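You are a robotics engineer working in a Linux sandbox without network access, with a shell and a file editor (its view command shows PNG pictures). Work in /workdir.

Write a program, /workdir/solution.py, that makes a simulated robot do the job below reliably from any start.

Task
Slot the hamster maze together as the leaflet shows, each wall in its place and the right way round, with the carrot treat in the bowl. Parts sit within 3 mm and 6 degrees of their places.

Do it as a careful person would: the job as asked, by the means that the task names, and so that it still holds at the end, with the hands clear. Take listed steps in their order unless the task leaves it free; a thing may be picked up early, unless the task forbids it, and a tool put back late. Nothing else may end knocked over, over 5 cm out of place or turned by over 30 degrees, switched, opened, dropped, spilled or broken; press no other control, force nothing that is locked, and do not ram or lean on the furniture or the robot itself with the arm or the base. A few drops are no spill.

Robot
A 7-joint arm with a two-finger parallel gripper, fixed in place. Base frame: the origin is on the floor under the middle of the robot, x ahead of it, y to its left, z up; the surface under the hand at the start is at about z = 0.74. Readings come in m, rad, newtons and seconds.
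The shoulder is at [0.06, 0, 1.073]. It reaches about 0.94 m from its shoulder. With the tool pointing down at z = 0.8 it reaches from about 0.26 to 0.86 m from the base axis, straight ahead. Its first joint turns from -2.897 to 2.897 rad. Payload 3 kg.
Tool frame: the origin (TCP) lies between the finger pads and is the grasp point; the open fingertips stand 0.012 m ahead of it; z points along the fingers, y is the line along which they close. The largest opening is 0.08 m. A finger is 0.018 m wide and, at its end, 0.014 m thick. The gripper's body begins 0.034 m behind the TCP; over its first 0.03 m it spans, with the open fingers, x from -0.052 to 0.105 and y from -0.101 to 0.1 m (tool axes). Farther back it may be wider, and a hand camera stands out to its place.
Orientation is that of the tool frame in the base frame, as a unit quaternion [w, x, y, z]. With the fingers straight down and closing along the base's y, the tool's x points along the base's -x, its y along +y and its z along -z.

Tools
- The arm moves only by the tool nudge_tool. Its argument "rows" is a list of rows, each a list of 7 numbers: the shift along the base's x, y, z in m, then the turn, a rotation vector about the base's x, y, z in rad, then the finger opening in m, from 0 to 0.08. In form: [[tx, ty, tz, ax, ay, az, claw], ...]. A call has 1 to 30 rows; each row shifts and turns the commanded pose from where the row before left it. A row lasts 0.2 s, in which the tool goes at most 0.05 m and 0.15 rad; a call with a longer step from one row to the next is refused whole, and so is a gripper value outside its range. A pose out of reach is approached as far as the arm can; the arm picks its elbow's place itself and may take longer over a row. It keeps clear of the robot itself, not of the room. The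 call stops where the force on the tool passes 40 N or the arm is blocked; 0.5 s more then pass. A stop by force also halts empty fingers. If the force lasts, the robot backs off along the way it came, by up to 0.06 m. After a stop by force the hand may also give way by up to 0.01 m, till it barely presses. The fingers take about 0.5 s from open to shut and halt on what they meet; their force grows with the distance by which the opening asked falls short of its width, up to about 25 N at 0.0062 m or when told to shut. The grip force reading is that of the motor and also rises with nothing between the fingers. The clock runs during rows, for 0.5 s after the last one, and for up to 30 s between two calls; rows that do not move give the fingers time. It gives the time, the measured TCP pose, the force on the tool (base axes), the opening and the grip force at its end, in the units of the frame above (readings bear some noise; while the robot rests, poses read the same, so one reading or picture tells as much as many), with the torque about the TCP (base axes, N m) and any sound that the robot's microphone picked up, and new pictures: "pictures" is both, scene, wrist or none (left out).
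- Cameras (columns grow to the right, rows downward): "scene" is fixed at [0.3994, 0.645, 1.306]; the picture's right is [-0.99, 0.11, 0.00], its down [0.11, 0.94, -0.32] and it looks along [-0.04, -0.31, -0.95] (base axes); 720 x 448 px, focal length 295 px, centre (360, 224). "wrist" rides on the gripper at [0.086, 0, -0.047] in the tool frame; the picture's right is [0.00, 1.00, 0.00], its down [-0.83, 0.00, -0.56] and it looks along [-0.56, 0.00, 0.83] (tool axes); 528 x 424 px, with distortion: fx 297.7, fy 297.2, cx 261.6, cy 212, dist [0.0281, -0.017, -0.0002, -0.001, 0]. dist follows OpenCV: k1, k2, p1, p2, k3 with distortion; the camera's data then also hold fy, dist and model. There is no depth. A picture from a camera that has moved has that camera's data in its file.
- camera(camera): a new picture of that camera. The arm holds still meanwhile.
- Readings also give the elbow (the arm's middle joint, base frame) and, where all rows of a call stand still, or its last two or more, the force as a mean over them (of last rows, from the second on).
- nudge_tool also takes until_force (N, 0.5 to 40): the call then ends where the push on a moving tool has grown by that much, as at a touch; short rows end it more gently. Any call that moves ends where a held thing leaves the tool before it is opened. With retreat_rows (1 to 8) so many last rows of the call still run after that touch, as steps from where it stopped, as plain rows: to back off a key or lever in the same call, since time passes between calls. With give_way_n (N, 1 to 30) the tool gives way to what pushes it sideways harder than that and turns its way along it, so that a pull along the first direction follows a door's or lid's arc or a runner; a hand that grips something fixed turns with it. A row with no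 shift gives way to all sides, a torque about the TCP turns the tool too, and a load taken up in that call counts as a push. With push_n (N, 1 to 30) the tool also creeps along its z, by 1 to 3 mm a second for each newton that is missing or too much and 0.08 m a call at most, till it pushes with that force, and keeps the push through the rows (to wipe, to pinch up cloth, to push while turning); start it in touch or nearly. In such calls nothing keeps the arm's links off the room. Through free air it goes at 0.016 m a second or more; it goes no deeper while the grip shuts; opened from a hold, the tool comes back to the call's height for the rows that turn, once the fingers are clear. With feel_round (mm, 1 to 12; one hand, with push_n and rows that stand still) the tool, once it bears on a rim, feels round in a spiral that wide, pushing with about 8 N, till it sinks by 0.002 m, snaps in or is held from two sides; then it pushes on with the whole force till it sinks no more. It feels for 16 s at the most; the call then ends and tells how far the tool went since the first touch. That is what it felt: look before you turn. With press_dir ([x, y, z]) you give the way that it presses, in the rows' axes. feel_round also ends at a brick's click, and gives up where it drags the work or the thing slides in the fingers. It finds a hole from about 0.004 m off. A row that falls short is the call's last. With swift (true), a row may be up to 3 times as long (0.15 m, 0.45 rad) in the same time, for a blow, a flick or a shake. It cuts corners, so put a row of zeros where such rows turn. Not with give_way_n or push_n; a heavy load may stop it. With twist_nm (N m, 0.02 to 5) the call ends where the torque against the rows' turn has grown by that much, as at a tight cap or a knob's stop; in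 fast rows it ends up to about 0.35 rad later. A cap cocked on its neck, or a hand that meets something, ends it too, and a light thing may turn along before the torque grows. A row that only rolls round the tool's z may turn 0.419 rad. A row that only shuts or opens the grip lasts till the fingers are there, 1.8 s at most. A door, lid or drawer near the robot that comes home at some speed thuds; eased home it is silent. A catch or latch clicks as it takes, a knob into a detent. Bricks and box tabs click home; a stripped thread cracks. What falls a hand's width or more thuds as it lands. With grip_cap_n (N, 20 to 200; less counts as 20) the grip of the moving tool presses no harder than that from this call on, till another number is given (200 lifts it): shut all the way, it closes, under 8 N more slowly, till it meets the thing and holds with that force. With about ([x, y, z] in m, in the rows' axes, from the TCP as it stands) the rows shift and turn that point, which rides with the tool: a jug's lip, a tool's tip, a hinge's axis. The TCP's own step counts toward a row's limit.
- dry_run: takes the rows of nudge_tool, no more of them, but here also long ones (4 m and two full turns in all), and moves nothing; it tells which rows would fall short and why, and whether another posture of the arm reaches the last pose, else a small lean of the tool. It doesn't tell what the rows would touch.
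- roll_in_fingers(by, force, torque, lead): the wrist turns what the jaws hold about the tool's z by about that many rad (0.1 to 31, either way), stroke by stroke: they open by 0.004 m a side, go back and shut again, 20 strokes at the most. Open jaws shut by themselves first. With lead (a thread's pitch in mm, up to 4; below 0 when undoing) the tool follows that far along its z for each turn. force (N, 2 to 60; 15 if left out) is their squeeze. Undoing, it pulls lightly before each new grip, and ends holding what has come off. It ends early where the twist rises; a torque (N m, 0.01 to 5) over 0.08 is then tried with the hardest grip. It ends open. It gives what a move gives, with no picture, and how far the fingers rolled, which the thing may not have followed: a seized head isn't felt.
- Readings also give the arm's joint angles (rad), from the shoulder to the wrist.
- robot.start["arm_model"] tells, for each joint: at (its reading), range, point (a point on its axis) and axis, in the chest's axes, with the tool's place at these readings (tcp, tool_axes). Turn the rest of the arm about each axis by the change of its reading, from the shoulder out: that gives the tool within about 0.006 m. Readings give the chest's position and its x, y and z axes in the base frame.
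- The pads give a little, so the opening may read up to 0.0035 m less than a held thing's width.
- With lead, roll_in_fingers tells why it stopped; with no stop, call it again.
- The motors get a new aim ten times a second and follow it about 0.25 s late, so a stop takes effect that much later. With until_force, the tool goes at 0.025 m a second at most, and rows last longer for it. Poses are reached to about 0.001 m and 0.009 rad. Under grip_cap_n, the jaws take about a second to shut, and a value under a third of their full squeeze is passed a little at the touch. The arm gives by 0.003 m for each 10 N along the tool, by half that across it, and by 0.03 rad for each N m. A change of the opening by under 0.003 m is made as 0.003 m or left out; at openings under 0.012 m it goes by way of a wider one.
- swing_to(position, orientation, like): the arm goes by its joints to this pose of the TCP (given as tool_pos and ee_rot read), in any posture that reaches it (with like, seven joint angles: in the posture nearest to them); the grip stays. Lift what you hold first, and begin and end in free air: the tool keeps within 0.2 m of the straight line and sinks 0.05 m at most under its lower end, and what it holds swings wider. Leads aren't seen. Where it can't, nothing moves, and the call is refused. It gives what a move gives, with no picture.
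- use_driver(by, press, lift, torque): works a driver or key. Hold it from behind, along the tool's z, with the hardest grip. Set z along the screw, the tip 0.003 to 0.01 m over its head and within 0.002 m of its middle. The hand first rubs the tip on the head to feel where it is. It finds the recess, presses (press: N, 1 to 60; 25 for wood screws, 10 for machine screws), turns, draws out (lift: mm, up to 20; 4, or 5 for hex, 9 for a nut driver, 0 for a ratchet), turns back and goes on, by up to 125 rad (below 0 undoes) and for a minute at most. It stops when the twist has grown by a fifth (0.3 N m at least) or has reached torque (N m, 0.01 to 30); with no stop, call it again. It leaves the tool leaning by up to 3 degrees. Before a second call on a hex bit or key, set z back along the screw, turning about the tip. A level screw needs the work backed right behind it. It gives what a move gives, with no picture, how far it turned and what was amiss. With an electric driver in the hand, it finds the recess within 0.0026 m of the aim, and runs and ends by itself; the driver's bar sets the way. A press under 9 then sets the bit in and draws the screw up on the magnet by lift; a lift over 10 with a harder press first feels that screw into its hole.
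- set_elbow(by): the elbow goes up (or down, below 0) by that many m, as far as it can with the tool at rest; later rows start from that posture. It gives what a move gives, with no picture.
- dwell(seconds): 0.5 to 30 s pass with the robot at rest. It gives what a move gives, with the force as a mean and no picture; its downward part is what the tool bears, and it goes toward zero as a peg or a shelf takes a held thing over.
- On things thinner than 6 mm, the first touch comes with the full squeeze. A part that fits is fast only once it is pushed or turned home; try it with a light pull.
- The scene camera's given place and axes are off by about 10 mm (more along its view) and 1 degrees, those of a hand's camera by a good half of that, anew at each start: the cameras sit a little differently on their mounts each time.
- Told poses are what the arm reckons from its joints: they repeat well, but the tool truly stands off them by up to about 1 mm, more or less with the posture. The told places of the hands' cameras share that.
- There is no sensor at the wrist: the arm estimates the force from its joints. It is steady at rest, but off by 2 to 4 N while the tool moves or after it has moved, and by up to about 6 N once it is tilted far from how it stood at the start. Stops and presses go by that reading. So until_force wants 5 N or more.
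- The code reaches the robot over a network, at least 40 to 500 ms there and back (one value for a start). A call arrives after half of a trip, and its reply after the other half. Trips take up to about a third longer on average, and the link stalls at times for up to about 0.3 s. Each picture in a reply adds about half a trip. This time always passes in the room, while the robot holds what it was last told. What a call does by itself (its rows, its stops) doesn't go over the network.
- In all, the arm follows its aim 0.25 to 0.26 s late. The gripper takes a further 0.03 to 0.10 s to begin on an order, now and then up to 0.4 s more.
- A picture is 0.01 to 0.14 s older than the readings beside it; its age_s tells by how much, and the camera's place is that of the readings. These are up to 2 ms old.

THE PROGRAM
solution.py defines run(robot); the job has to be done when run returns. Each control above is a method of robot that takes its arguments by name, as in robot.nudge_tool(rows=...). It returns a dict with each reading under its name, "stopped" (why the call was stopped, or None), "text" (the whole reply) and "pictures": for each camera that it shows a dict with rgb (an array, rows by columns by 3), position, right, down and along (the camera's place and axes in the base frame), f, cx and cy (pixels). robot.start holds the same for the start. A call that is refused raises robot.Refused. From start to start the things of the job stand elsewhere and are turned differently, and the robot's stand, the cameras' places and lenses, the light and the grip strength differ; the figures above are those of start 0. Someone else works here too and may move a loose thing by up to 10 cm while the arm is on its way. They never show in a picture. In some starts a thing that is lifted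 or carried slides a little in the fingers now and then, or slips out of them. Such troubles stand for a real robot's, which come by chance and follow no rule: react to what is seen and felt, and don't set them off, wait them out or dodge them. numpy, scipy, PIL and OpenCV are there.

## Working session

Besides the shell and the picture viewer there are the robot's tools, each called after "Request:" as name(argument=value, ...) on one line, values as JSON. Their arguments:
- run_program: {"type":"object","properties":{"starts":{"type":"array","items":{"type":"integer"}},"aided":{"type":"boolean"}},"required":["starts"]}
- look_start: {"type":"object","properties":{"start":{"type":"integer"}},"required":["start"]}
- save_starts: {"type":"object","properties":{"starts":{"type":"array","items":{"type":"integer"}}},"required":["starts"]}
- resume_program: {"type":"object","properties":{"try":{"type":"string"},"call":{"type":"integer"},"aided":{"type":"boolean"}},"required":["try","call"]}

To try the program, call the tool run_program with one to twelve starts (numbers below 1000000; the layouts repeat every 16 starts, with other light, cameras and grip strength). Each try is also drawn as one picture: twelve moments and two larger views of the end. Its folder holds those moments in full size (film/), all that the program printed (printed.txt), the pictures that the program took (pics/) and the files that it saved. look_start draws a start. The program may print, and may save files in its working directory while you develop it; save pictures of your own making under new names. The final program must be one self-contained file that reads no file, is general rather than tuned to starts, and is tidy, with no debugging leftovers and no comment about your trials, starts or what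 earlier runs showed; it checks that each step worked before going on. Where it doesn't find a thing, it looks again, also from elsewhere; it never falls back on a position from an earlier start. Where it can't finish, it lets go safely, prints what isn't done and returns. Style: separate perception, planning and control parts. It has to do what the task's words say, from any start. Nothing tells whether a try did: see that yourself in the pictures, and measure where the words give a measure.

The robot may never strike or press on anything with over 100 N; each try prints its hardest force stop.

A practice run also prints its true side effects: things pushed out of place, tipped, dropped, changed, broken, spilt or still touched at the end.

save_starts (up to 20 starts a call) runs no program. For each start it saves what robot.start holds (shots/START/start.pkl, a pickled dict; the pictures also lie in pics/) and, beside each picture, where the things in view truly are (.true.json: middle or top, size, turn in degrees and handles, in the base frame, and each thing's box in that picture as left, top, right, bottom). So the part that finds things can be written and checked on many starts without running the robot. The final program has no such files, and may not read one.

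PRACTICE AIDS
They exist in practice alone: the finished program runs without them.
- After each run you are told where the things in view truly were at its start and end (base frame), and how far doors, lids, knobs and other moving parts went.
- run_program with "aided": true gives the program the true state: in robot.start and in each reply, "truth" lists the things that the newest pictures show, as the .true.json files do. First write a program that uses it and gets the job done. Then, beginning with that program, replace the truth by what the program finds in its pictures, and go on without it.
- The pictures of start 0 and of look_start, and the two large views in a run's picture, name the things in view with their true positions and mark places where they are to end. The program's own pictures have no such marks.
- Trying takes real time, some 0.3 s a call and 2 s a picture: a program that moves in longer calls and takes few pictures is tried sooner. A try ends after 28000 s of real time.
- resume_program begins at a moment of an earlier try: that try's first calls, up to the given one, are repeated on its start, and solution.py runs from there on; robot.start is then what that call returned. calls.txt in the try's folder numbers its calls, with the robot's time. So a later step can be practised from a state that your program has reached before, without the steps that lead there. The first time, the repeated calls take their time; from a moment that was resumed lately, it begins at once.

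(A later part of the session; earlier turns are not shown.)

View /workdir/v/a.png

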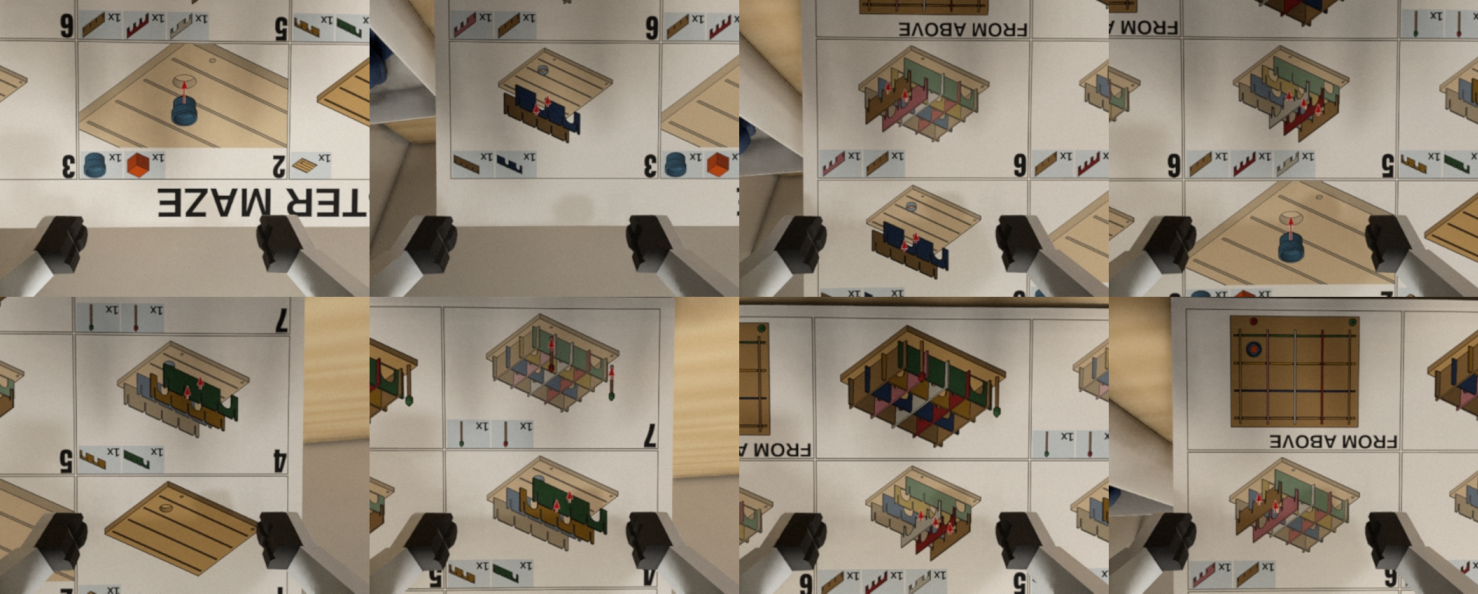

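```bash
cd /workdir; for s in 11 12 13 3 4; do echo "== $s"; grep -A3 "^ shove" runs/055_start$s/log.txt | grep -v "^--" | sed 's/ q3.*w[-0-9.,]*//; s/  */ /g; s/pitch [-0-9.]*//g' | grep -v "set_e" | awk '/shove/{print; n=0; next} {n++; if(/TOUCH|force/) print}' | cut -c1-170 | head -12; done; grep -n "def entered" -A12 src/10_base.py
```

```text
== 11
 shove c[321.3 16.8 0.1] yaw 89.8 roll -90.2  to c[321.6 124.8 -2. ] yaw 89.8 roll -90.0  tool [ 341.9 -106.3 6. ] [180. -0.3 0. ]
 shove c[247.1 15.1 22.1] yaw -90.1 roll -43.3  to c[247.1 39.1 22.1] yaw -90.1 roll -43.3  tool [ 243.9 -107.9 28.4] [178.5 -0.1 23.5]
 #393 nudge t775 at[ 244.5 -100.9 28.6] off[ 0.6 -23.1 0.2] [-0.1 0.2 -0.1] F[-0.8 -0.2 -1.7] gap 0.0 TOUCH
 shove c[251.2 16.1 24. ] yaw -90.0 roll -39.8  to c[251.2 28.1 24. ] yaw -90.0 roll -39.8  tool [ 248.1 -106.9 29.4] [178.5 -0. 23.5]
 #404 nudge t810 at[247.8 -99.5 28.6] off[ -0.3 -10.6 -0.9] [ 0. -0.4 0.2] F[-0.5 0.4 -0.6] gap 0.0 TOUCH
 shove c[249.1 19.8 25.6] yaw -90.0 roll -34.9  to c[249.1 31.8 25.6] yaw -90.0 roll -34.9  tool [ 261.1 -103.2 48.7] [180. -0. 0.]
 #416 nudge t848 at[261.4 -97.4 49.5] off[ 0.4 -12.2 0.8] [-0. -0.2 0. ] F[ 0.1 -1.9 1.7] gap 0.0 TOUCH
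 shove c[248. 20.1 26.3] yaw 90.0 roll 32.7  to c[248. 32.1 26.3] yaw 90.0 roll 32.7  tool [ 259.3 -102.9 49.9] [180. 0. 0.]
 #427 nudge t885 at[259.2 -98. 49.6] off[ -0.2 -13.1 -0.3] [-0.2 -0. -0.1] F[-1.3 -2.7 -0.8] gap 0.0 TOUCH
 shove c[247. 20.2 26.8] yaw 90.0 roll 30.9  to c[247. 32.2 26.8] yaw 90.0 roll 30.9  tool [ 257.9 -102.8 50.8] [180. 0.1 0. ]
 #439 nudge t923 at[257.8 -98.1 50.5] off[ -0.1 -13.3 -0.4] [-0.1 -0. 0.3] F[ 0.7 -4. 0.9] gap 0.0 TOUCH
 shove c[244. 20.3 28.2] yaw -90.0 roll -24.7  to c[244. 32.3 28.2] yaw -90.0 roll -24.7  tool [248.5 -97.7 43.9] [ 127.3 -127.2 0. ]
== 12
 shove c[-300.4 84.8 29.5] yaw 180.0 roll 37.5  to c[-288.4 84.8 29.5] yaw 180.0 roll 37.5  tool [-453.4 81.8 35.2] [-119.3 119.3 15.7]
 #134 nudge t253 at[-444.8 82.2 34.5] off[-9.5 0.4 -0.6] [ 0.3 0.2 -0.1] F[-3. 0.6 0.4] gap 0.0 TOUCH
 shove c[-298. 83.4 30.8] yaw 180.0 roll 34.8  to c[-286. 83.4 30.8] yaw 180.0 roll 34.8  tool [-451. 80.4 36.4] [-119.2 119.3 15.7]
 #145 nudge t285 at[-444.8 80.5 35.3] off[-11.9 0.1 -1.1] [ 0.1 0. -0.1] F[-2.4 0.4 0.7] gap 0.0 TOUCH
 shove c[-297.1 82.1 31.7] yaw -0.0 roll -32.3  to c[-285.1 82.1 31.7] yaw -0.0 roll -32.3  tool [-450.1 79. 37.3] [-119.2 119.3 15.7]
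 #158 nudge t320 at[-443.3 77.8 35.8] off[-11.2 -1.2 -1.5] [-0.2 -0.1 -0. ] F[-3.2 0.9 -0.2] gap 0.0 TOUCH
 shove c[-296.5 80.6 32.6] yaw -0.1 roll -29.6  to c[-284.5 80.6 32.6] yaw -0.1 roll -29.6  tool [-449.5 77.6 38.3] [-119.2 119.3 15.7]
 #170 nudge t355 at[-442. 76.4 39.9] off[-10.6 -1.2 1.7] [0.3 0.2 0.2] F[-3. -2.2 1.2] gap 0.0 TOUCH
 shove c[-295.7 78.9 33.5] yaw -0.0 roll -26.7  to c[-283.7 78.9 33.5] yaw -0.0 roll -26.7  tool [-443.7 84.5 50.4] [180. -0. 0.]
 #182 nudge t392 at[-437.4 84.5 50.8] off[-11.6 -0. 0.4] [-0.2 -0.1 0. ] F[-1.5 0.6 -0.6] gap 0.0 TOUCH
 shove c[-295.4 75.3 35. ] yaw -0.0 roll -20.7  to c[-283.4 75.3 35. ] yaw -0.0 roll -20.7  tool [-443.4 79.6 52.6] [180. -0. 0.]
 #193 nudge t428 at[-437.3 79.2 52.3] off[-11.9 -0.5 -0.2] [ 0.1 -0.1 0.1] F[-3.5 0.7 0.4] gap 0.0 TOUCH
== 13
 shove c[295.8 16.9 27.7] yaw 90.0 roll -39.7  to c[295.8 28.9 27.7] yaw 90.0 roll -39.7  tool [ 298.9 -106.1 33.1] [178.5 0. -23.5]
 #576 nudge t1181 at[299.2 -98.6 33.3] off[ 0.3 -10.5 0.3] [ 0.1 -0.2 0.3] F[ 0.7 -0.5 2.2] gap 0.0 TOUCH
 shove c[298.7 17.8 26.8] yaw -90.5 roll 37.2  to c[298.8 29.8 26.8] yaw -90.5 roll 37.2  tool [ 300.7 -105.2 33.1] [-178.4 0.8 23.5]
 #588 nudge t1216 at[300.9 -98. 33.9] off[ 0. -10.7 0.8] [-0.2 0.3 -0.2] F[3.7 0.1 0.8] gap 0.0 TOUCH
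 shove c[300.1 18.9 25.8] yaw 89.7 roll -36.2  to c[300.1 30.9 25.8] yaw 89.7 roll -36.2  tool [ 302.5 -104.1 31.5] [-178.4 0.4 23.5]
 #600 nudge t1251 at[303.3 -97.5 32.2] off[ 0.7 -11.3 0.8] [-0. -0.1 0.1] F[1.8 0.1 1.3] gap 0.0 TOUCH
 shove c[301.2 20.3 26.9] yaw 89.7 roll -33.6  to c[301.3 32.3 26.9] yaw 89.7 roll -33.6  tool [ 289. -102.6 50.8] [180. -0.5 0. ]
 #612 nudge t1286 at[289.2 -97.5 50.5] off[ 0.2 -12.8 -0.2] [-0.1 0. -0.2] F[ 0.9 -0.7 -0.7] gap 0.0 TOUCH
 shove c[301.1 20.3 27.1] yaw 89.7 roll -33.5  to c[301.2 32.3 27.1] yaw 89.7 roll -33.5  tool [ 288.8 -102.6 51. ] [180. -0.5 0. ]
 #624 nudge t1322 at[288.3 -97.4 49.8] off[ -0.6 -12.8 -1.1] [0.4 0.2 0.1] F[ 0.2 1.1 -1.4] gap 0.0 9: the force on the tool passed its limit
 shove c[194.6 14.3 0. ] yaw 89.8 roll -89.9  to c[194.7 50.3 0. ] yaw 89.8 roll -90.0  tool [ 204.6 -108.7 5.8] [180. -0.3 0. ]
== 3
 shove c[251.2 17.1 24. ] yaw 90.0 roll 39.9  to c[251.1 149.1 24. ] yaw 90.0 roll 39.9  tool [ 248.2 -105.9 29.2] [-178.5 -0.1 -23.5]
 #366 nudge t819 at[249. -98.5 29.5] off[ 0.8 -130.5 0.3] [0.5 0.1 0. ] F[ 0.3 1.7 -0.6] gap 0.0 TOUCH
 shove c[250. 17.6 25.3] yaw -90.0 roll -36.7  to c[249.9 149.6 25.3] yaw -90.0 roll -36.7  tool [ 246.9 -105.4 30.4] [-178.5 -0. -23.5]
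 #377 nudge t873 at[246.7 -98.2 29.9] off[ -0.2 -130.8 -0.5] [-0.3 -0.5 -0.1] F[-0.2 0.2 1. ] gap 0.0 TOUCH
 shove c[248.3 17.6 26.3] yaw -90.0 roll -33.1  to c[248.2 149.6 26.3] yaw -90.0 roll -33.1  tool [ 259.7 -105.4 49.6] [180. 0. 0.]
 shove c[246.6 17.8 27.3] yaw 90.0 roll 29.8  to c[246.6 77.8 27.3] yaw 90.0 roll 29.8  tool [ 257.1 -105.3 51.3] [180. 0. 0.]
 #401 nudge t983 at[256.7 -99.6 52.5] off[ -0.3 -60.3 1.3] [-0.2 -0.3 0. ] F[-0.1 -2.2 3.7] gap 0.0 TOUCH
 shove c[243.9 17.8 28.6] yaw 90.0 roll 24.9  to c[243.9 77.8 28.6] yaw 90.0 roll 24.9  tool [ 248.4 -100.2 44. ] [ 127.3 -127.2 0. ]
 #413 nudge t1037 at[248.6 -93.7 44.4] off[ 0.2 -59.5 0.4] [ 0.4 -0. 0.1] F[0.9 0.6 0.9] gap 0.0 TOUCH
== 4
 shove c[-293.8 37.3 29.3] yaw 0.0 roll 37.6  to c[-281.8 37.3 29.3] yaw 0.0 roll 37.6  tool [-446.8 40.3 34.9] [119.3 119.3 -15.7]
 #210 nudge t422 at[-438.1 40. 34.7] off[-9.3 -0.4 -0.2] [0. 0. 0.1] F[-1.7 -1.4 1.3] gap 0.0 TOUCH
 shove c[153.6 16.2 14.1] yaw 89.8 roll -32.6  to c[153.7 40.2 14.1] yaw 89.8 roll -32.6  tool [ 150.5 -106.8 28.3] [ -0.3 -165. -0. ]
101:    def entered(self, eye, points):
102-        """At what share of its length each sight line from the eye to a point enters the box; infinite if it misses."""
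103-        back = inverse(self.frame)
104-        eye = apply(back, eye)
105-        ray = apply(back, points) - eye + 1e-12
106-        a, b = (-self.half - eye) / ray, (self.half - eye) / ray
107-        enter, leave = np.minimum(a, b).max(axis=-1), np.maximum(a, b).min(axis=-1)
108-        return np.where((enter < leave) & (leave > 0), enter, np.inf)
109-
110-
```

```bash
cd /workdir; grep -n "^def \|^class " src/40_parts.py; sed -n '/^def place_in_slot/,/^def right_way/p; /^def still_there/,/^class Held/p' src/40_parts.py
```

```text
1:def hues(rgb):
7:def colour_mask(part, rgb):
20:def ground_spots(part, view):
42:def head_spots(post, alike, view, other):
61:class Cue:
69:def fit_pose(cues, starts, spread, pivot, reaches=(5, 3, 2)):
94:def likeliest(cues, frames, shifts, count):
120:def round_sides(eye, low, high, count):
129:def round_end(eye, radius, z, inward, count):
135:def bowl_cues(view):
150:def carrot_cues(view):
165:def post_cues(view):
181:def wall_profile(shape):
195:def wall_cues(view, shape, profile=None, face=False):
207:def cues_of(part, views):
213:def locate_bowl(bowl, views, middle):
230:def locate_carrot(carrot, views, middle):
240:def locate_post(post, views, head):
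267:def confirm(part, views, frame):
278:def carrot_in_bowl(carrot, view, bowl):
286:def face_points(frame, eye, xs, zs):
292:def wall_colour(view, shape, frame):
298:def right_way_round(wall, view, frame):
311:def place_in_slot(views, shape, slot):
321:def still_there(wall, views, before):
334:def new_paint(wall, view, before):
351:def search_wall(wall, views, before):
383:def foot_profile(wall):
398:def whole_wall_cues(wall, views, face=True):
403:def sweep_wall(wall, views, rough, like):
412:def fit_wall(wall, views, rough):
427:def locate_wall(wall, views, rough):
440:def clamped(part, frame):
449:def as_held(part, frame, hold):
454:class Held:
470:class HeldRound(Held):
490:class HeldWall(Held):
540:def follow(part, view):
552:def in_sight(part, hold):
def place_in_slot(views, shape, slot):
    """Finds how far along its slot a racked wall stands, by its ends and slits. Also gives their share found."""
    profile = wall_profile(shape)
    profile = profile.only((profile.along[:, 2] > 0.5) & (profile.points[:, 2] > RAIL_Z - BOARD_Z))
    starts = [slot @ pose(shift * MM * EX) for shift in range(-36, 37, 6)]
    found, share = fit_pose([cue for view in views for cue in wall_cues(view, shape, profile)], starts,
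                            (0.005, 0.0003, 0, 0.01, 0, 0), np.zeros(3), (4, 2))
    return slot @ pose((inverse(slot) @ found)[0, 3] * EX), share


def still_there(wall, views, before):
def still_there(wall, views, before):
    """Whether a wall stands in the slot it came from: its edges and its upper band show there as they did before."""
    """Whether a wall stands in the slot it came from: its edges and its upper band show there as they did before."""
    shape, changes = wall.shape, []
    shape, changes = wall.shape, []
    for view, then in zip(views, before):
    for view, then in zip(views, before):
        points = face_points(wall.rest, view.eye, np.add.outer(shape.bays, np.arange(-0.024, 0.025, 0.004)).ravel(),
        points = face_points(wall.rest, view.eye, np.add.outer(shape.bays, np.arange(-0.024, 0.025, 0.004)).ravel(),
                             np.linspace(shape.door_height + 0.004, shape.height - 0.004, 6))
                             np.linspace(shape.door_height + 0.004, shape.height - 0.004, 6))
        now, earlier = (np.log(np.maximum(each.colours(points), 0) + 10) - np.log(np.median(each.picture.rgb) + 10)
        now, earlier = (np.log(np.maximum(each.colours(points), 0) + 10) - np.log(np.median(each.picture.rgb) + 10)
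                        for each in (view, then))
                        for each in (view, then))
        changes += list(np.abs(now - earlier).max(axis=1)[view.shows(points) & then.shows(points)])
        changes += list(np.abs(now - earlier).max(axis=1)[view.shows(points) & then.shows(points)])
    share, earlier_share = (place_in_slot(each, shape, slot_at(wall.rest))[1] for each in (views, before))
    share, earlier_share = (place_in_slot(each, shape, slot_at(wall.rest))[1] for each in (views, before))
    return np.sum(np.array(changes) < 0.2) > 0.3 * len(changes) and share > 0.65 * earlier_share
    return np.sum(np.array(changes) < 0.2) > 0.3 * len(changes) and share > 0.65 * earlier_share




def new_paint(wall, view, before):
def new_paint(wall, view, before):
    """For each pixel, how much it looks like a wall's paint and unlike the same place in an earlier view (0 to 1).
    """For each pixel, how much it looks like a wall's paint and unlike the same place in an earlier view (0 to 1).


    Where a brown or white wall stood then, a change tells little, as wood and paper look much the same.
    Where a brown or white wall stood then, a change tells little, as wood and paper look much the same.
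    """
    """
    now, then = (cv2.GaussianBlur(each.picture.rgb, (0, 0), 1.2) for each in (view, before))
    now, then = (cv2.GaussianBlur(each.picture.rgb, (0, 0), 1.2) for each in (view, before))
    ground = view.picture.on_level(view.eye, view.picture.pixels, 0.0).reshape(now.shape)
    ground = view.picture.on_level(view.eye, view.picture.pixels, 0.0).reshape(now.shape)
    change = np.log(now + 10) - np.log(np.maximum(sample(then, before.picture.project(before.eye, ground)), 0) + 10)
    change = np.log(now + 10) - np.log(np.maximum(sample(then, before.picture.project(before.eye, ground)), 0) + 10)
    change -= np.median(change, axis=(0, 1))
    change -= np.median(change, axis=(0, 1))
    change = np.tanh((np.linalg.norm(change - 0.7 * change.mean(axis=2, keepdims=True), axis=2) / 0.08) ** 2)
    change = np.tanh((np.linalg.norm(change - 0.7 * change.mean(axis=2, keepdims=True), axis=2) / 0.08) ** 2)
    if wall.colour in ("brown", "white"):
    if wall.colour in ("brown", "white"):
        change[hidden([wall_box(wall.shape, wall.rest, 0.004)], view.eye, ground)] = 0.35
        change[hidden([wall_box(wall.shape, wall.rest, 0.004)], view.eye, ground)] = 0.35
    paint = np.array(PAINTS[wall.colour])
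    paint = np.array(PAINTS[wall.colour])
    misfit = np.min([np.linalg.norm(hues(now) - gloss * paint, axis=2) for gloss in (0.55, 0.8, 1.1)], axis=0)
    misfit = np.min([np.linalg.norm(hues(now) - gloss * paint, axis=2) for gloss in (0.55, 0.8, 1.1)], axis=0)
    return change * np.exp(-(misfit / (0.2 + 0.15 * np.linalg.norm(paint))) ** 4)
    return change * np.exp(-(misfit / (0.2 + 0.15 * np.linalg.norm(paint))) ** 4)




def search_wall(wall, views, before):
def search_wall(wall, views, before):
    """The rough pose of a wall that has come to a new place since two earlier views.
    """The rough pose of a wall that has come to a new place since two earlier views.


    Poses are drawn at random, and again and again around those whose card covers the new paint best.
    Poses are drawn at random, and again and again around those whose card covers the new paint best.
    """
    """
    shape, random = wall.shape, np.random.default_rng(0)
    shape, random = wall.shape, np.random.default_rng(0)
    points = grid(np.linspace(-1, 1, 29) * (shape.half + 0.005), [0], np.linspace(-0.005, shape.height + 0.005, 7))
    points = grid(np.linspace(-1, 1, 29) * (shape.half + 0.005), [0], np.linspace(-0.005, shape.height + 0.005, 7))
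    card = (wall_box(shape, np.eye(4)).distance(points) < 0) & ~wall.in_doorway(points)
    card = (wall_box(shape, np.eye(4)).distance(points) < 0) & ~wall.in_doorway(points)
    paints, depths = [new_paint(wall, *pair) for pair in zip(views, before)], [view.depths() for view in views]
    paints, depths = [new_paint(wall, *pair) for pair in zip(views, before)], [view.depths() for view in views]


    def scores(middles, turns):
    def scores(middles, turns):
        places = middles[:, None] + np.einsum("nij,mj->nmi", turns.as_matrix(), points - wall.middle)
        places = middles[:, None] + np.einsum("nij,mj->nmi", turns.as_matrix(), points - wall.middle)
        total = -np.sum(card & (places[..., 2] < TABLE_Z), axis=1)
        total = -np.sum(card & (places[..., 2] < TABLE_Z), axis=1)
        for view, paint, depth in zip(views, paints, depths):
        for view, paint, depth in zip(views, paints, depths):
            pixels = np.clip(view.picture.project(view.eye, places) + 0.5, 0, view.picture.size - 1)
            pixels = np.clip(view.picture.project(view.eye, places) + 0.5, 0, view.picture.size - 1)
            column, row = np.moveaxis(np.int32(pixels), -1, 0)
            column, row = np.moveaxis(np.int32(pixels), -1, 0)
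            seen = np.linalg.norm(places - view.eye[:3, 3], axis=2) < depth[row, column] + 0.004
            seen = np.linalg.norm(places - view.eye[:3, 3], axis=2) < depth[row, column] + 0.004
            total = total + np.sum(np.where(card, seen * (paint[row, column] - 0.3), -0.7 * paint[row, column]), axis=1)
            total = total + np.sum(np.where(card, seen * (paint[row, column] - 0.3), -0.7 * paint[row, column]), axis=1)
        return total
        return total


    patches = cv2.GaussianBlur(paints[0], (0, 0), 6).ravel() ** 4
    patches = cv2.GaussianBlur(paints[0], (0, 0), 6).ravel() ** 4
    pixels = views[0].picture.pixels.reshape(-1, 2)[random.choice(len(patches), 12000, p=patches / patches.sum())]
    pixels = views[0].picture.pixels.reshape(-1, 2)[random.choice(len(patches), 12000, p=patches / patches.sum())]
    middles = views[0].picture.on_level(views[0].eye, pixels, random.uniform(TABLE_Z, 0.08, (len(pixels), 1)))
    middles = views[0].picture.on_level(views[0].eye, pixels, random.uniform(TABLE_Z, 0.08, (len(pixels), 1)))
    turns = Rotation.from_euler("xz", random.uniform(-np.pi, np.pi, (len(pixels), 2)))
    turns = Rotation.from_euler("xz", random.uniform(-np.pi, np.pi, (len(pixels), 2)))
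    for spread in 0.7 ** np.arange(9):
    for spread in 0.7 ** np.arange(9):
        best = np.argsort(-scores(middles, turns))[:int(20 + 280 * spread)]
        best = np.argsort(-scores(middles, turns))[:int(20 + 280 * spread)]
        middles, turns = middles[np.resize(best, 4000)], turns[np.resize(best, 4000)]
        middles, turns = middles[np.resize(best, 4000)], turns[np.resize(best, 4000)]
        noise = spread * random.normal(size=(4000, 6)) * (np.arange(4000) >= len(best))[:, None]
        noise = spread * random.normal(size=(4000, 6)) * (np.arange(4000) >= len(best))[:, None]
        middles, turns = middles + 0.012 * noise[:, :3], turns * Rotation.from_rotvec(noise[:, 3:] * (0.3, 0.08, 0.08))
        middles, turns = middles + 0.012 * noise[:, :3], turns * Rotation.from_rotvec(noise[:, 3:] * (0.3, 0.08, 0.08))
    return pose(middles[0], turns[0].as_rotvec()) @ pose(-wall.middle)
    return pose(middles[0], turns[0].as_rotvec()) @ pose(-wall.middle)




def foot_profile(wall):
def foot_profile(wall):
    """The edges of a wall's feet and doorways."""
    """The edges of a wall's feet and doorways."""
    shape, doors = wall.shape, np.array(wall.shape.bays)[wall.doors]
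    shape, doors = wall.shape, np.array(wall.shape.bays)[wall.doors]
    feet = np.sort(np.r_[-shape.half, shape.half, np.add.outer(doors, (-DOOR_HALF, DOOR_HALF)).ravel()])
    feet = np.sort(np.r_[-shape.half, shape.half, np.add.outer(doors, (-DOOR_HALF, DOOR_HALF)).ravel()])
    lines = [Outline.line((left + 0.003, 0, 0), (right - 0.003, 0, 0), EZ, round((right - left) / 0.014))
    lines = [Outline.line((left + 0.003, 0, 0), (right - 0.003, 0, 0), EZ, round((right - left) / 0.014))
             for left, right in feet.reshape(-1, 2)]
             for left, right in feet.reshape(-1, 2)]
    lines += [Outline.line((x, 0, 0.003), (x, 0, shape.door_height - 0.02), (-1) ** (k + 1) * EX, 3)
    lines += [Outline.line((x, 0, 0.003), (x, 0, shape.door_height - 0.02), (-1) ** (k + 1) * EX, 3)
              for k, x in enumerate(feet[1:-1])]
              for k, x in enumerate(feet[1:-1])]
    lines += [Outline.line((x - 0.005, 0, shape.door_height), (x + 0.005, 0, shape.door_height), EZ, 3) for x in doors]
    lines += [Outline.line((x - 0.005, 0, shape.door_height), (x + 0.005, 0, shape.door_height), EZ, 3) for x in doors]
    return Outline.join(lines)
    return Outline.join(lines)




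WALL_PLAY = (0.005, 0.005, 0.005, 0.1, 0.03, 0.03)
WALL_PLAY = (0.005, 0.005, 0.005, 0.1, 0.03, 0.03)




def whole_wall_cues(wall, views, face=True):
def whole_wall_cues(wall, views, face=True):
    profile = Outline.join([wall_profile(wall.shape), foot_profile(wall)])
    profile = Outline.join([wall_profile(wall.shape), foot_profile(wall)])
    return [cue for view in views for cue in wall_cues(view, wall.shape, profile, face)]
    return [cue for view in views for cue in wall_cues(view, wall.shape, profile, face)]




def sweep_wall(wall, views, rough, like):
def sweep_wall(wall, views, rough, like):
    """The rough pose of a wall that has toppled near another rough pose and runs the same way as the pose `like`."""
    """The rough pose of a wall that has toppled near another rough pose and runs the same way as the pose `like`."""
    middle, heading = apply(rough, wall.middle), pose(rotvec=np.arctan2(like[1, 0], like[0, 0]) * EZ)
    middle, heading = apply(rough, wall.middle), pose(rotvec=np.arctan2(like[1, 0], like[0, 0]) * EZ)
    frames = [pose(middle) @ heading @ pose(rotvec=roll * DEG * EX) @ pose(-wall.middle) for roll in range(0, 360, 6)]
    frames = [pose(middle) @ heading @ pose(rotvec=roll * DEG * EX) @ pose(-wall.middle) for roll in range(0, 360, 6)]
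    shifts = grid([0], np.arange(-42, 43, 3) * MM, np.arange(TABLE_Z - middle[2], 0.03, 0.003))
    shifts = grid([0], np.arange(-42, 43, 3) * MM, np.arange(TABLE_Z - middle[2], 0.03, 0.003))
    cues = whole_wall_cues(wall, views)
    cues = whole_wall_cues(wall, views)
    return fit_pose(cues, likeliest(cues, frames, apply(heading, shifts), 12), WALL_PLAY, wall.middle)[0]
    return fit_pose(cues, likeliest(cues, frames, apply(heading, shifts), 12), WALL_PLAY, wall.middle)[0]




def fit_wall(wall, views, rough):
def fit_wall(wall, views, rough):
    """A wall near a rough pose, whichever way up and round it is."""
    """A wall near a rough pose, whichever way up and round it is."""
    turns = [Rotation.from_euler("xz", turn, degrees=True).as_rotvec()
    turns = [Rotation.from_euler("xz", turn, degrees=True).as_rotvec()
             for turn in product(np.add.outer((0, 180), range(-24, 25, 6)).ravel(), (0, 180))]
             for turn in product(np.add.outer((0, 180), range(-24, 25, 6)).ravel(), (0, 180))]
    around = grid(*[np.arange(-6, 7, 3)] * 2, np.arange(-9, 10, 3)) * MM
    around = grid(*[np.arange(-6, 7, 3)] * 2, np.arange(-9, 10, 3)) * MM
    lengthwise = np.outer(np.arange(-66, 67, 2), rough[:3, 0]) * MM
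    lengthwise = np.outer(np.arange(-66, 67, 2), rough[:3, 0]) * MM
    frame, share = rough, 0.0
    frame, share = rough, 0.0
    for shifts, face in ((around, True), (lengthwise, True), (around, True), (around, False)):
    for shifts, face in ((around, True), (lengthwise, True), (around, True), (around, False)):
        cues = whole_wall_cues(wall, views, face)
        cues = whole_wall_cues(wall, views, face)
        starts = likeliest(cues, [frame @ pose(wall.middle, turn) @ pose(-wall.middle) for turn in turns], shifts, 8)
        starts = likeliest(cues, [frame @ pose(wall.middle, turn) @ pose(-wall.middle) for turn in turns], shifts, 8)
        found = fit_pose(cues, starts, WALL_PLAY, wall.middle)
        found = fit_pose(cues, starts, WALL_PLAY, wall.middle)
        frame, share = max((frame, share), found, key=lambda result: result[1])
        frame, share = max((frame, share), found, key=lambda result: result[1])
    return frame, share
    return frame, share




def locate_wall(wall, views, rough):
def locate_wall(wall, views, rough):
    """A wall near a rough pose. If it doesn't fit well there, it is sought more widely by its edges alone."""
    """A wall near a rough pose. If it doesn't fit well there, it is sought more widely by its edges alone."""
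    best = fit_wall(wall, views, rough)
    best = fit_wall(wall, views, rough)
    for like in (wall.rest, rough):
    for like in (wall.rest, rough):
        if best[1] < 0.65:
        if best[1] < 0.65:
            frame, share = fit_wall(wall, views, sweep_wall(wall, views, rough, like))
            frame, share = fit_wall(wall, views, sweep_wall(wall, views, rough, like))
            card = box_points(wall_box(wall.shape, frame), 0.01)
            card = box_points(wall_box(wall.shape, frame), 0.01)
            sunk = np.mean(distance_from(views[0].blockers + fixed_boxes(), card) < -0.002)
            sunk = np.mean(distance_from(views[0].blockers + fixed_boxes(), card) < -0.002)
            if share > max(best[1], 0.55) and sunk < 0.05:
            if share > max(best[1], 0.55) and sunk < 0.05:
                best = frame, share
                best = frame, share
    return best
    return best




def clamped(part, frame):
def clamped(part, frame):
    """A part's pose in the tool frame as the closing jaws leave it: in their middle, with its y across them."""
    """A part's pose in the tool frame as the closing jaws leave it: in their middle, with its y across them."""
    up = unit(frame[:3, 2] * (1, 0, 1))
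    up = unit(frame[:3, 2] * (1, 0, 1))
    across = EY * (np.sign(frame[1, 1]) if isinstance(part, Wall) else 1)
    across = EY * (np.sign(frame[1, 1]) if isinstance(part, Wall) else 1)
    result = pose(frame[:3, 3] * (1, 0, 1))
    result = pose(frame[:3, 3] * (1, 0, 1))
    result[:3, :3] = np.array([np.cross(across, up), across, up]).T
    result[:3, :3] = np.array([np.cross(across, up), across, up]).T
    return result
    return result




def as_held(part, frame, hold):
def as_held(part, frame, hold):
    """A part's pose, turned about its own z as `clamped` will turn it for this hold."""
    """A part's pose, turned about its own z as `clamped` will turn it for this hold."""
    return frame @ hold @ clamped(part, inverse(hold))
    return frame @ hold @ clamped(part, inverse(hold))




class Held:
class Held:
    """A part in the fingers. `in_hand` is its pose in the tool frame, `sag` the room it needs below if it slides."""

    def __init__(self, part, in_hand):
        self.part, self.sag = part, part.sag
        self.in_hand = self.gripped = in_hand
        self.pivot = inverse(self.gripped)[:3, 3]

    def slid(self, along, up, turn):
        return self.gripped @ pose(self.pivot + (along, 0, up), turn * EY) @ pose(-self.pivot)

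    def measure(self, view):
        """Brings `in_hand` up to date. Returns False if the part has moved too far to be followed."""
        return True


class HeldRound(Held):
    """Follows a bowl or a post in the fingers by its edges."""

    def measure(self, view):
        def fit(starts, spread):
            return fit_pose(cues, [view.tool @ start for start in starts], spread, self.pivot)

        cues = cues_of(self.part, [view])
        turns = np.arange(-9, 10, 3) if isinstance(self.part, Post) else (-8, 0, 8)
        frame, share = fit([self.gripped], (0.0007, 0.0003, 0.0007, 0.01, 0.01, 0))
        if share < 0.75:
            starts = [self.slid(0, up * MM, turn * DEG) for up in range(-15, 4, 3) for turn in turns]
            moved = fit([self.in_hand] + starts, (0.0015, 0.0003, 0.0015, 0.01, 0.03, 0))
            if moved[1] > share + 0.1:
                frame, share = moved
        if share > 0.3:
            self.in_hand = inverse(view.tool) @ frame
        return True


class HeldWall(Held):
    """Follows a wall in the fingers by the pattern of its corrugated top edge, which the camera sees from close by."""

    def __init__(self, part, in_hand, view):
        super().__init__(part, in_hand)
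        shape = part.shape
        self.camera = inverse(view.tool) @ view.eye
        xs = np.arange(-shape.half + 0.003, shape.half - 0.003, 0.0004)
        self.strip = np.stack(np.meshgrid(xs, np.array([-1.1, 0, 1.1]) * MM, shape.height), axis=-1)[:, :, 0]
        pixels = view.picture.project(self.camera, apply(self.gripped, self.strip))
        keep = view.picture.contains(pixels[1], 6) & (np.abs(xs - self.pivot[0]) > 0.014)
        if shape is LONG:
            keep &= np.min(np.abs(xs[:, None] - shape.slots), axis=1) > 0.006
        self.strip = self.strip[:, keep]
        self.slip = np.zeros(3)
        self.pattern = self.read(view.picture, self.slip[None])[0][0]

    def read(self, picture, slips):
        """The top edge's pattern for each slip (along, up, turn), and where it lies in the picture."""
        x, y, z = np.moveaxis(self.strip - self.pivot, -1, 0)
        along, up, turn = slips.T[..., None, None]
        cos, sin = np.cos(turn), np.sin(turn)
        points = np.stack(np.broadcast_arrays(along + cos * x + sin * z, y, up - sin * x + cos * z), axis=-1)
        pixels = picture.project(self.camera, apply(self.gripped, points + self.pivot))
        grey = np.log(cv2.GaussianBlur(picture.rgb.sum(axis=2), (0, 0), 1.0) + 20)
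        values = sample(grey, pixels.reshape(len(slips), -1, 2)).reshape(pixels.shape[:-1])
        return values - ndimage.gaussian_filter1d(values, 12, axis=2), picture.contains(pixels)

    def likeness(self, picture, slips):
        values, inside = self.read(picture, slips)
        a, b = values * inside, self.pattern * inside
        match = np.sum(a * b, axis=(1, 2)) / np.sqrt(np.sum(a * a, axis=(1, 2)) * np.sum(b * b, axis=(1, 2)) + 1e-9)
        return match * np.minimum(inside.mean(axis=(1, 2)) + 0.25, 1)

    def measure(self, view):
        def best(slips):
            likeness = self.likeness(view.picture, slips)
            score = likeness - np.minimum(0.03 * np.linalg.norm(slips[:, :2], axis=1) / MM, 0.06)
            return slips[np.argmax(score)], likeness[np.argmax(score)]

        slip, likeness = best(np.vstack([grid([0], [0], np.arange(-6, 6, 0.1) * DEG), self.slip]))
        for scale in (0.4, 0.3, 0.3, 0.2, 0.1, 0.05):
            slip, likeness = best(slip + scale * grid(*[np.arange(-2, 3)] * 3) * (MM, MM, DEG))
        if likeness < 0.75 or np.abs(slip[:2]).max() > 0.002:
            self.sag = 0.12
            return False
        self.slip, self.in_hand = slip, self.slid(*slip)
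        return True


def follow(part, view):
    """Begins to follow a part that has just been gripped, as far as the camera can see it.

    A post that is gripped by its neck needs no following, as its head keeps it from sliding.
    """
    in_hand = clamped(part, inverse(view.tool) @ part.frame)
    by_neck = isinstance(part, Post) and view.picture.gap < POST_RADIUS + POST_HEAD_RADIUS
    if by_neck or isinstance(part, Carrot) or not in_sight(part, inverse(in_hand)):
        return Held(part, in_hand)
    return HeldWall(part, in_hand, view) if isinstance(part, Wall) else HeldRound(part, in_hand)


def in_sight(part, hold):
    """Whether the camera has a good view of a wall's top edge or a post's shaft, when the part is held like this."""
    if isinstance(part, Wall):
        return abs(hold[2, 0]) < 5 * DEG and hold[0, 3] * hold[0, 0] < 0.062
    return not isinstance(part, Post) or hold[2, 0] < 5 * DEG
```

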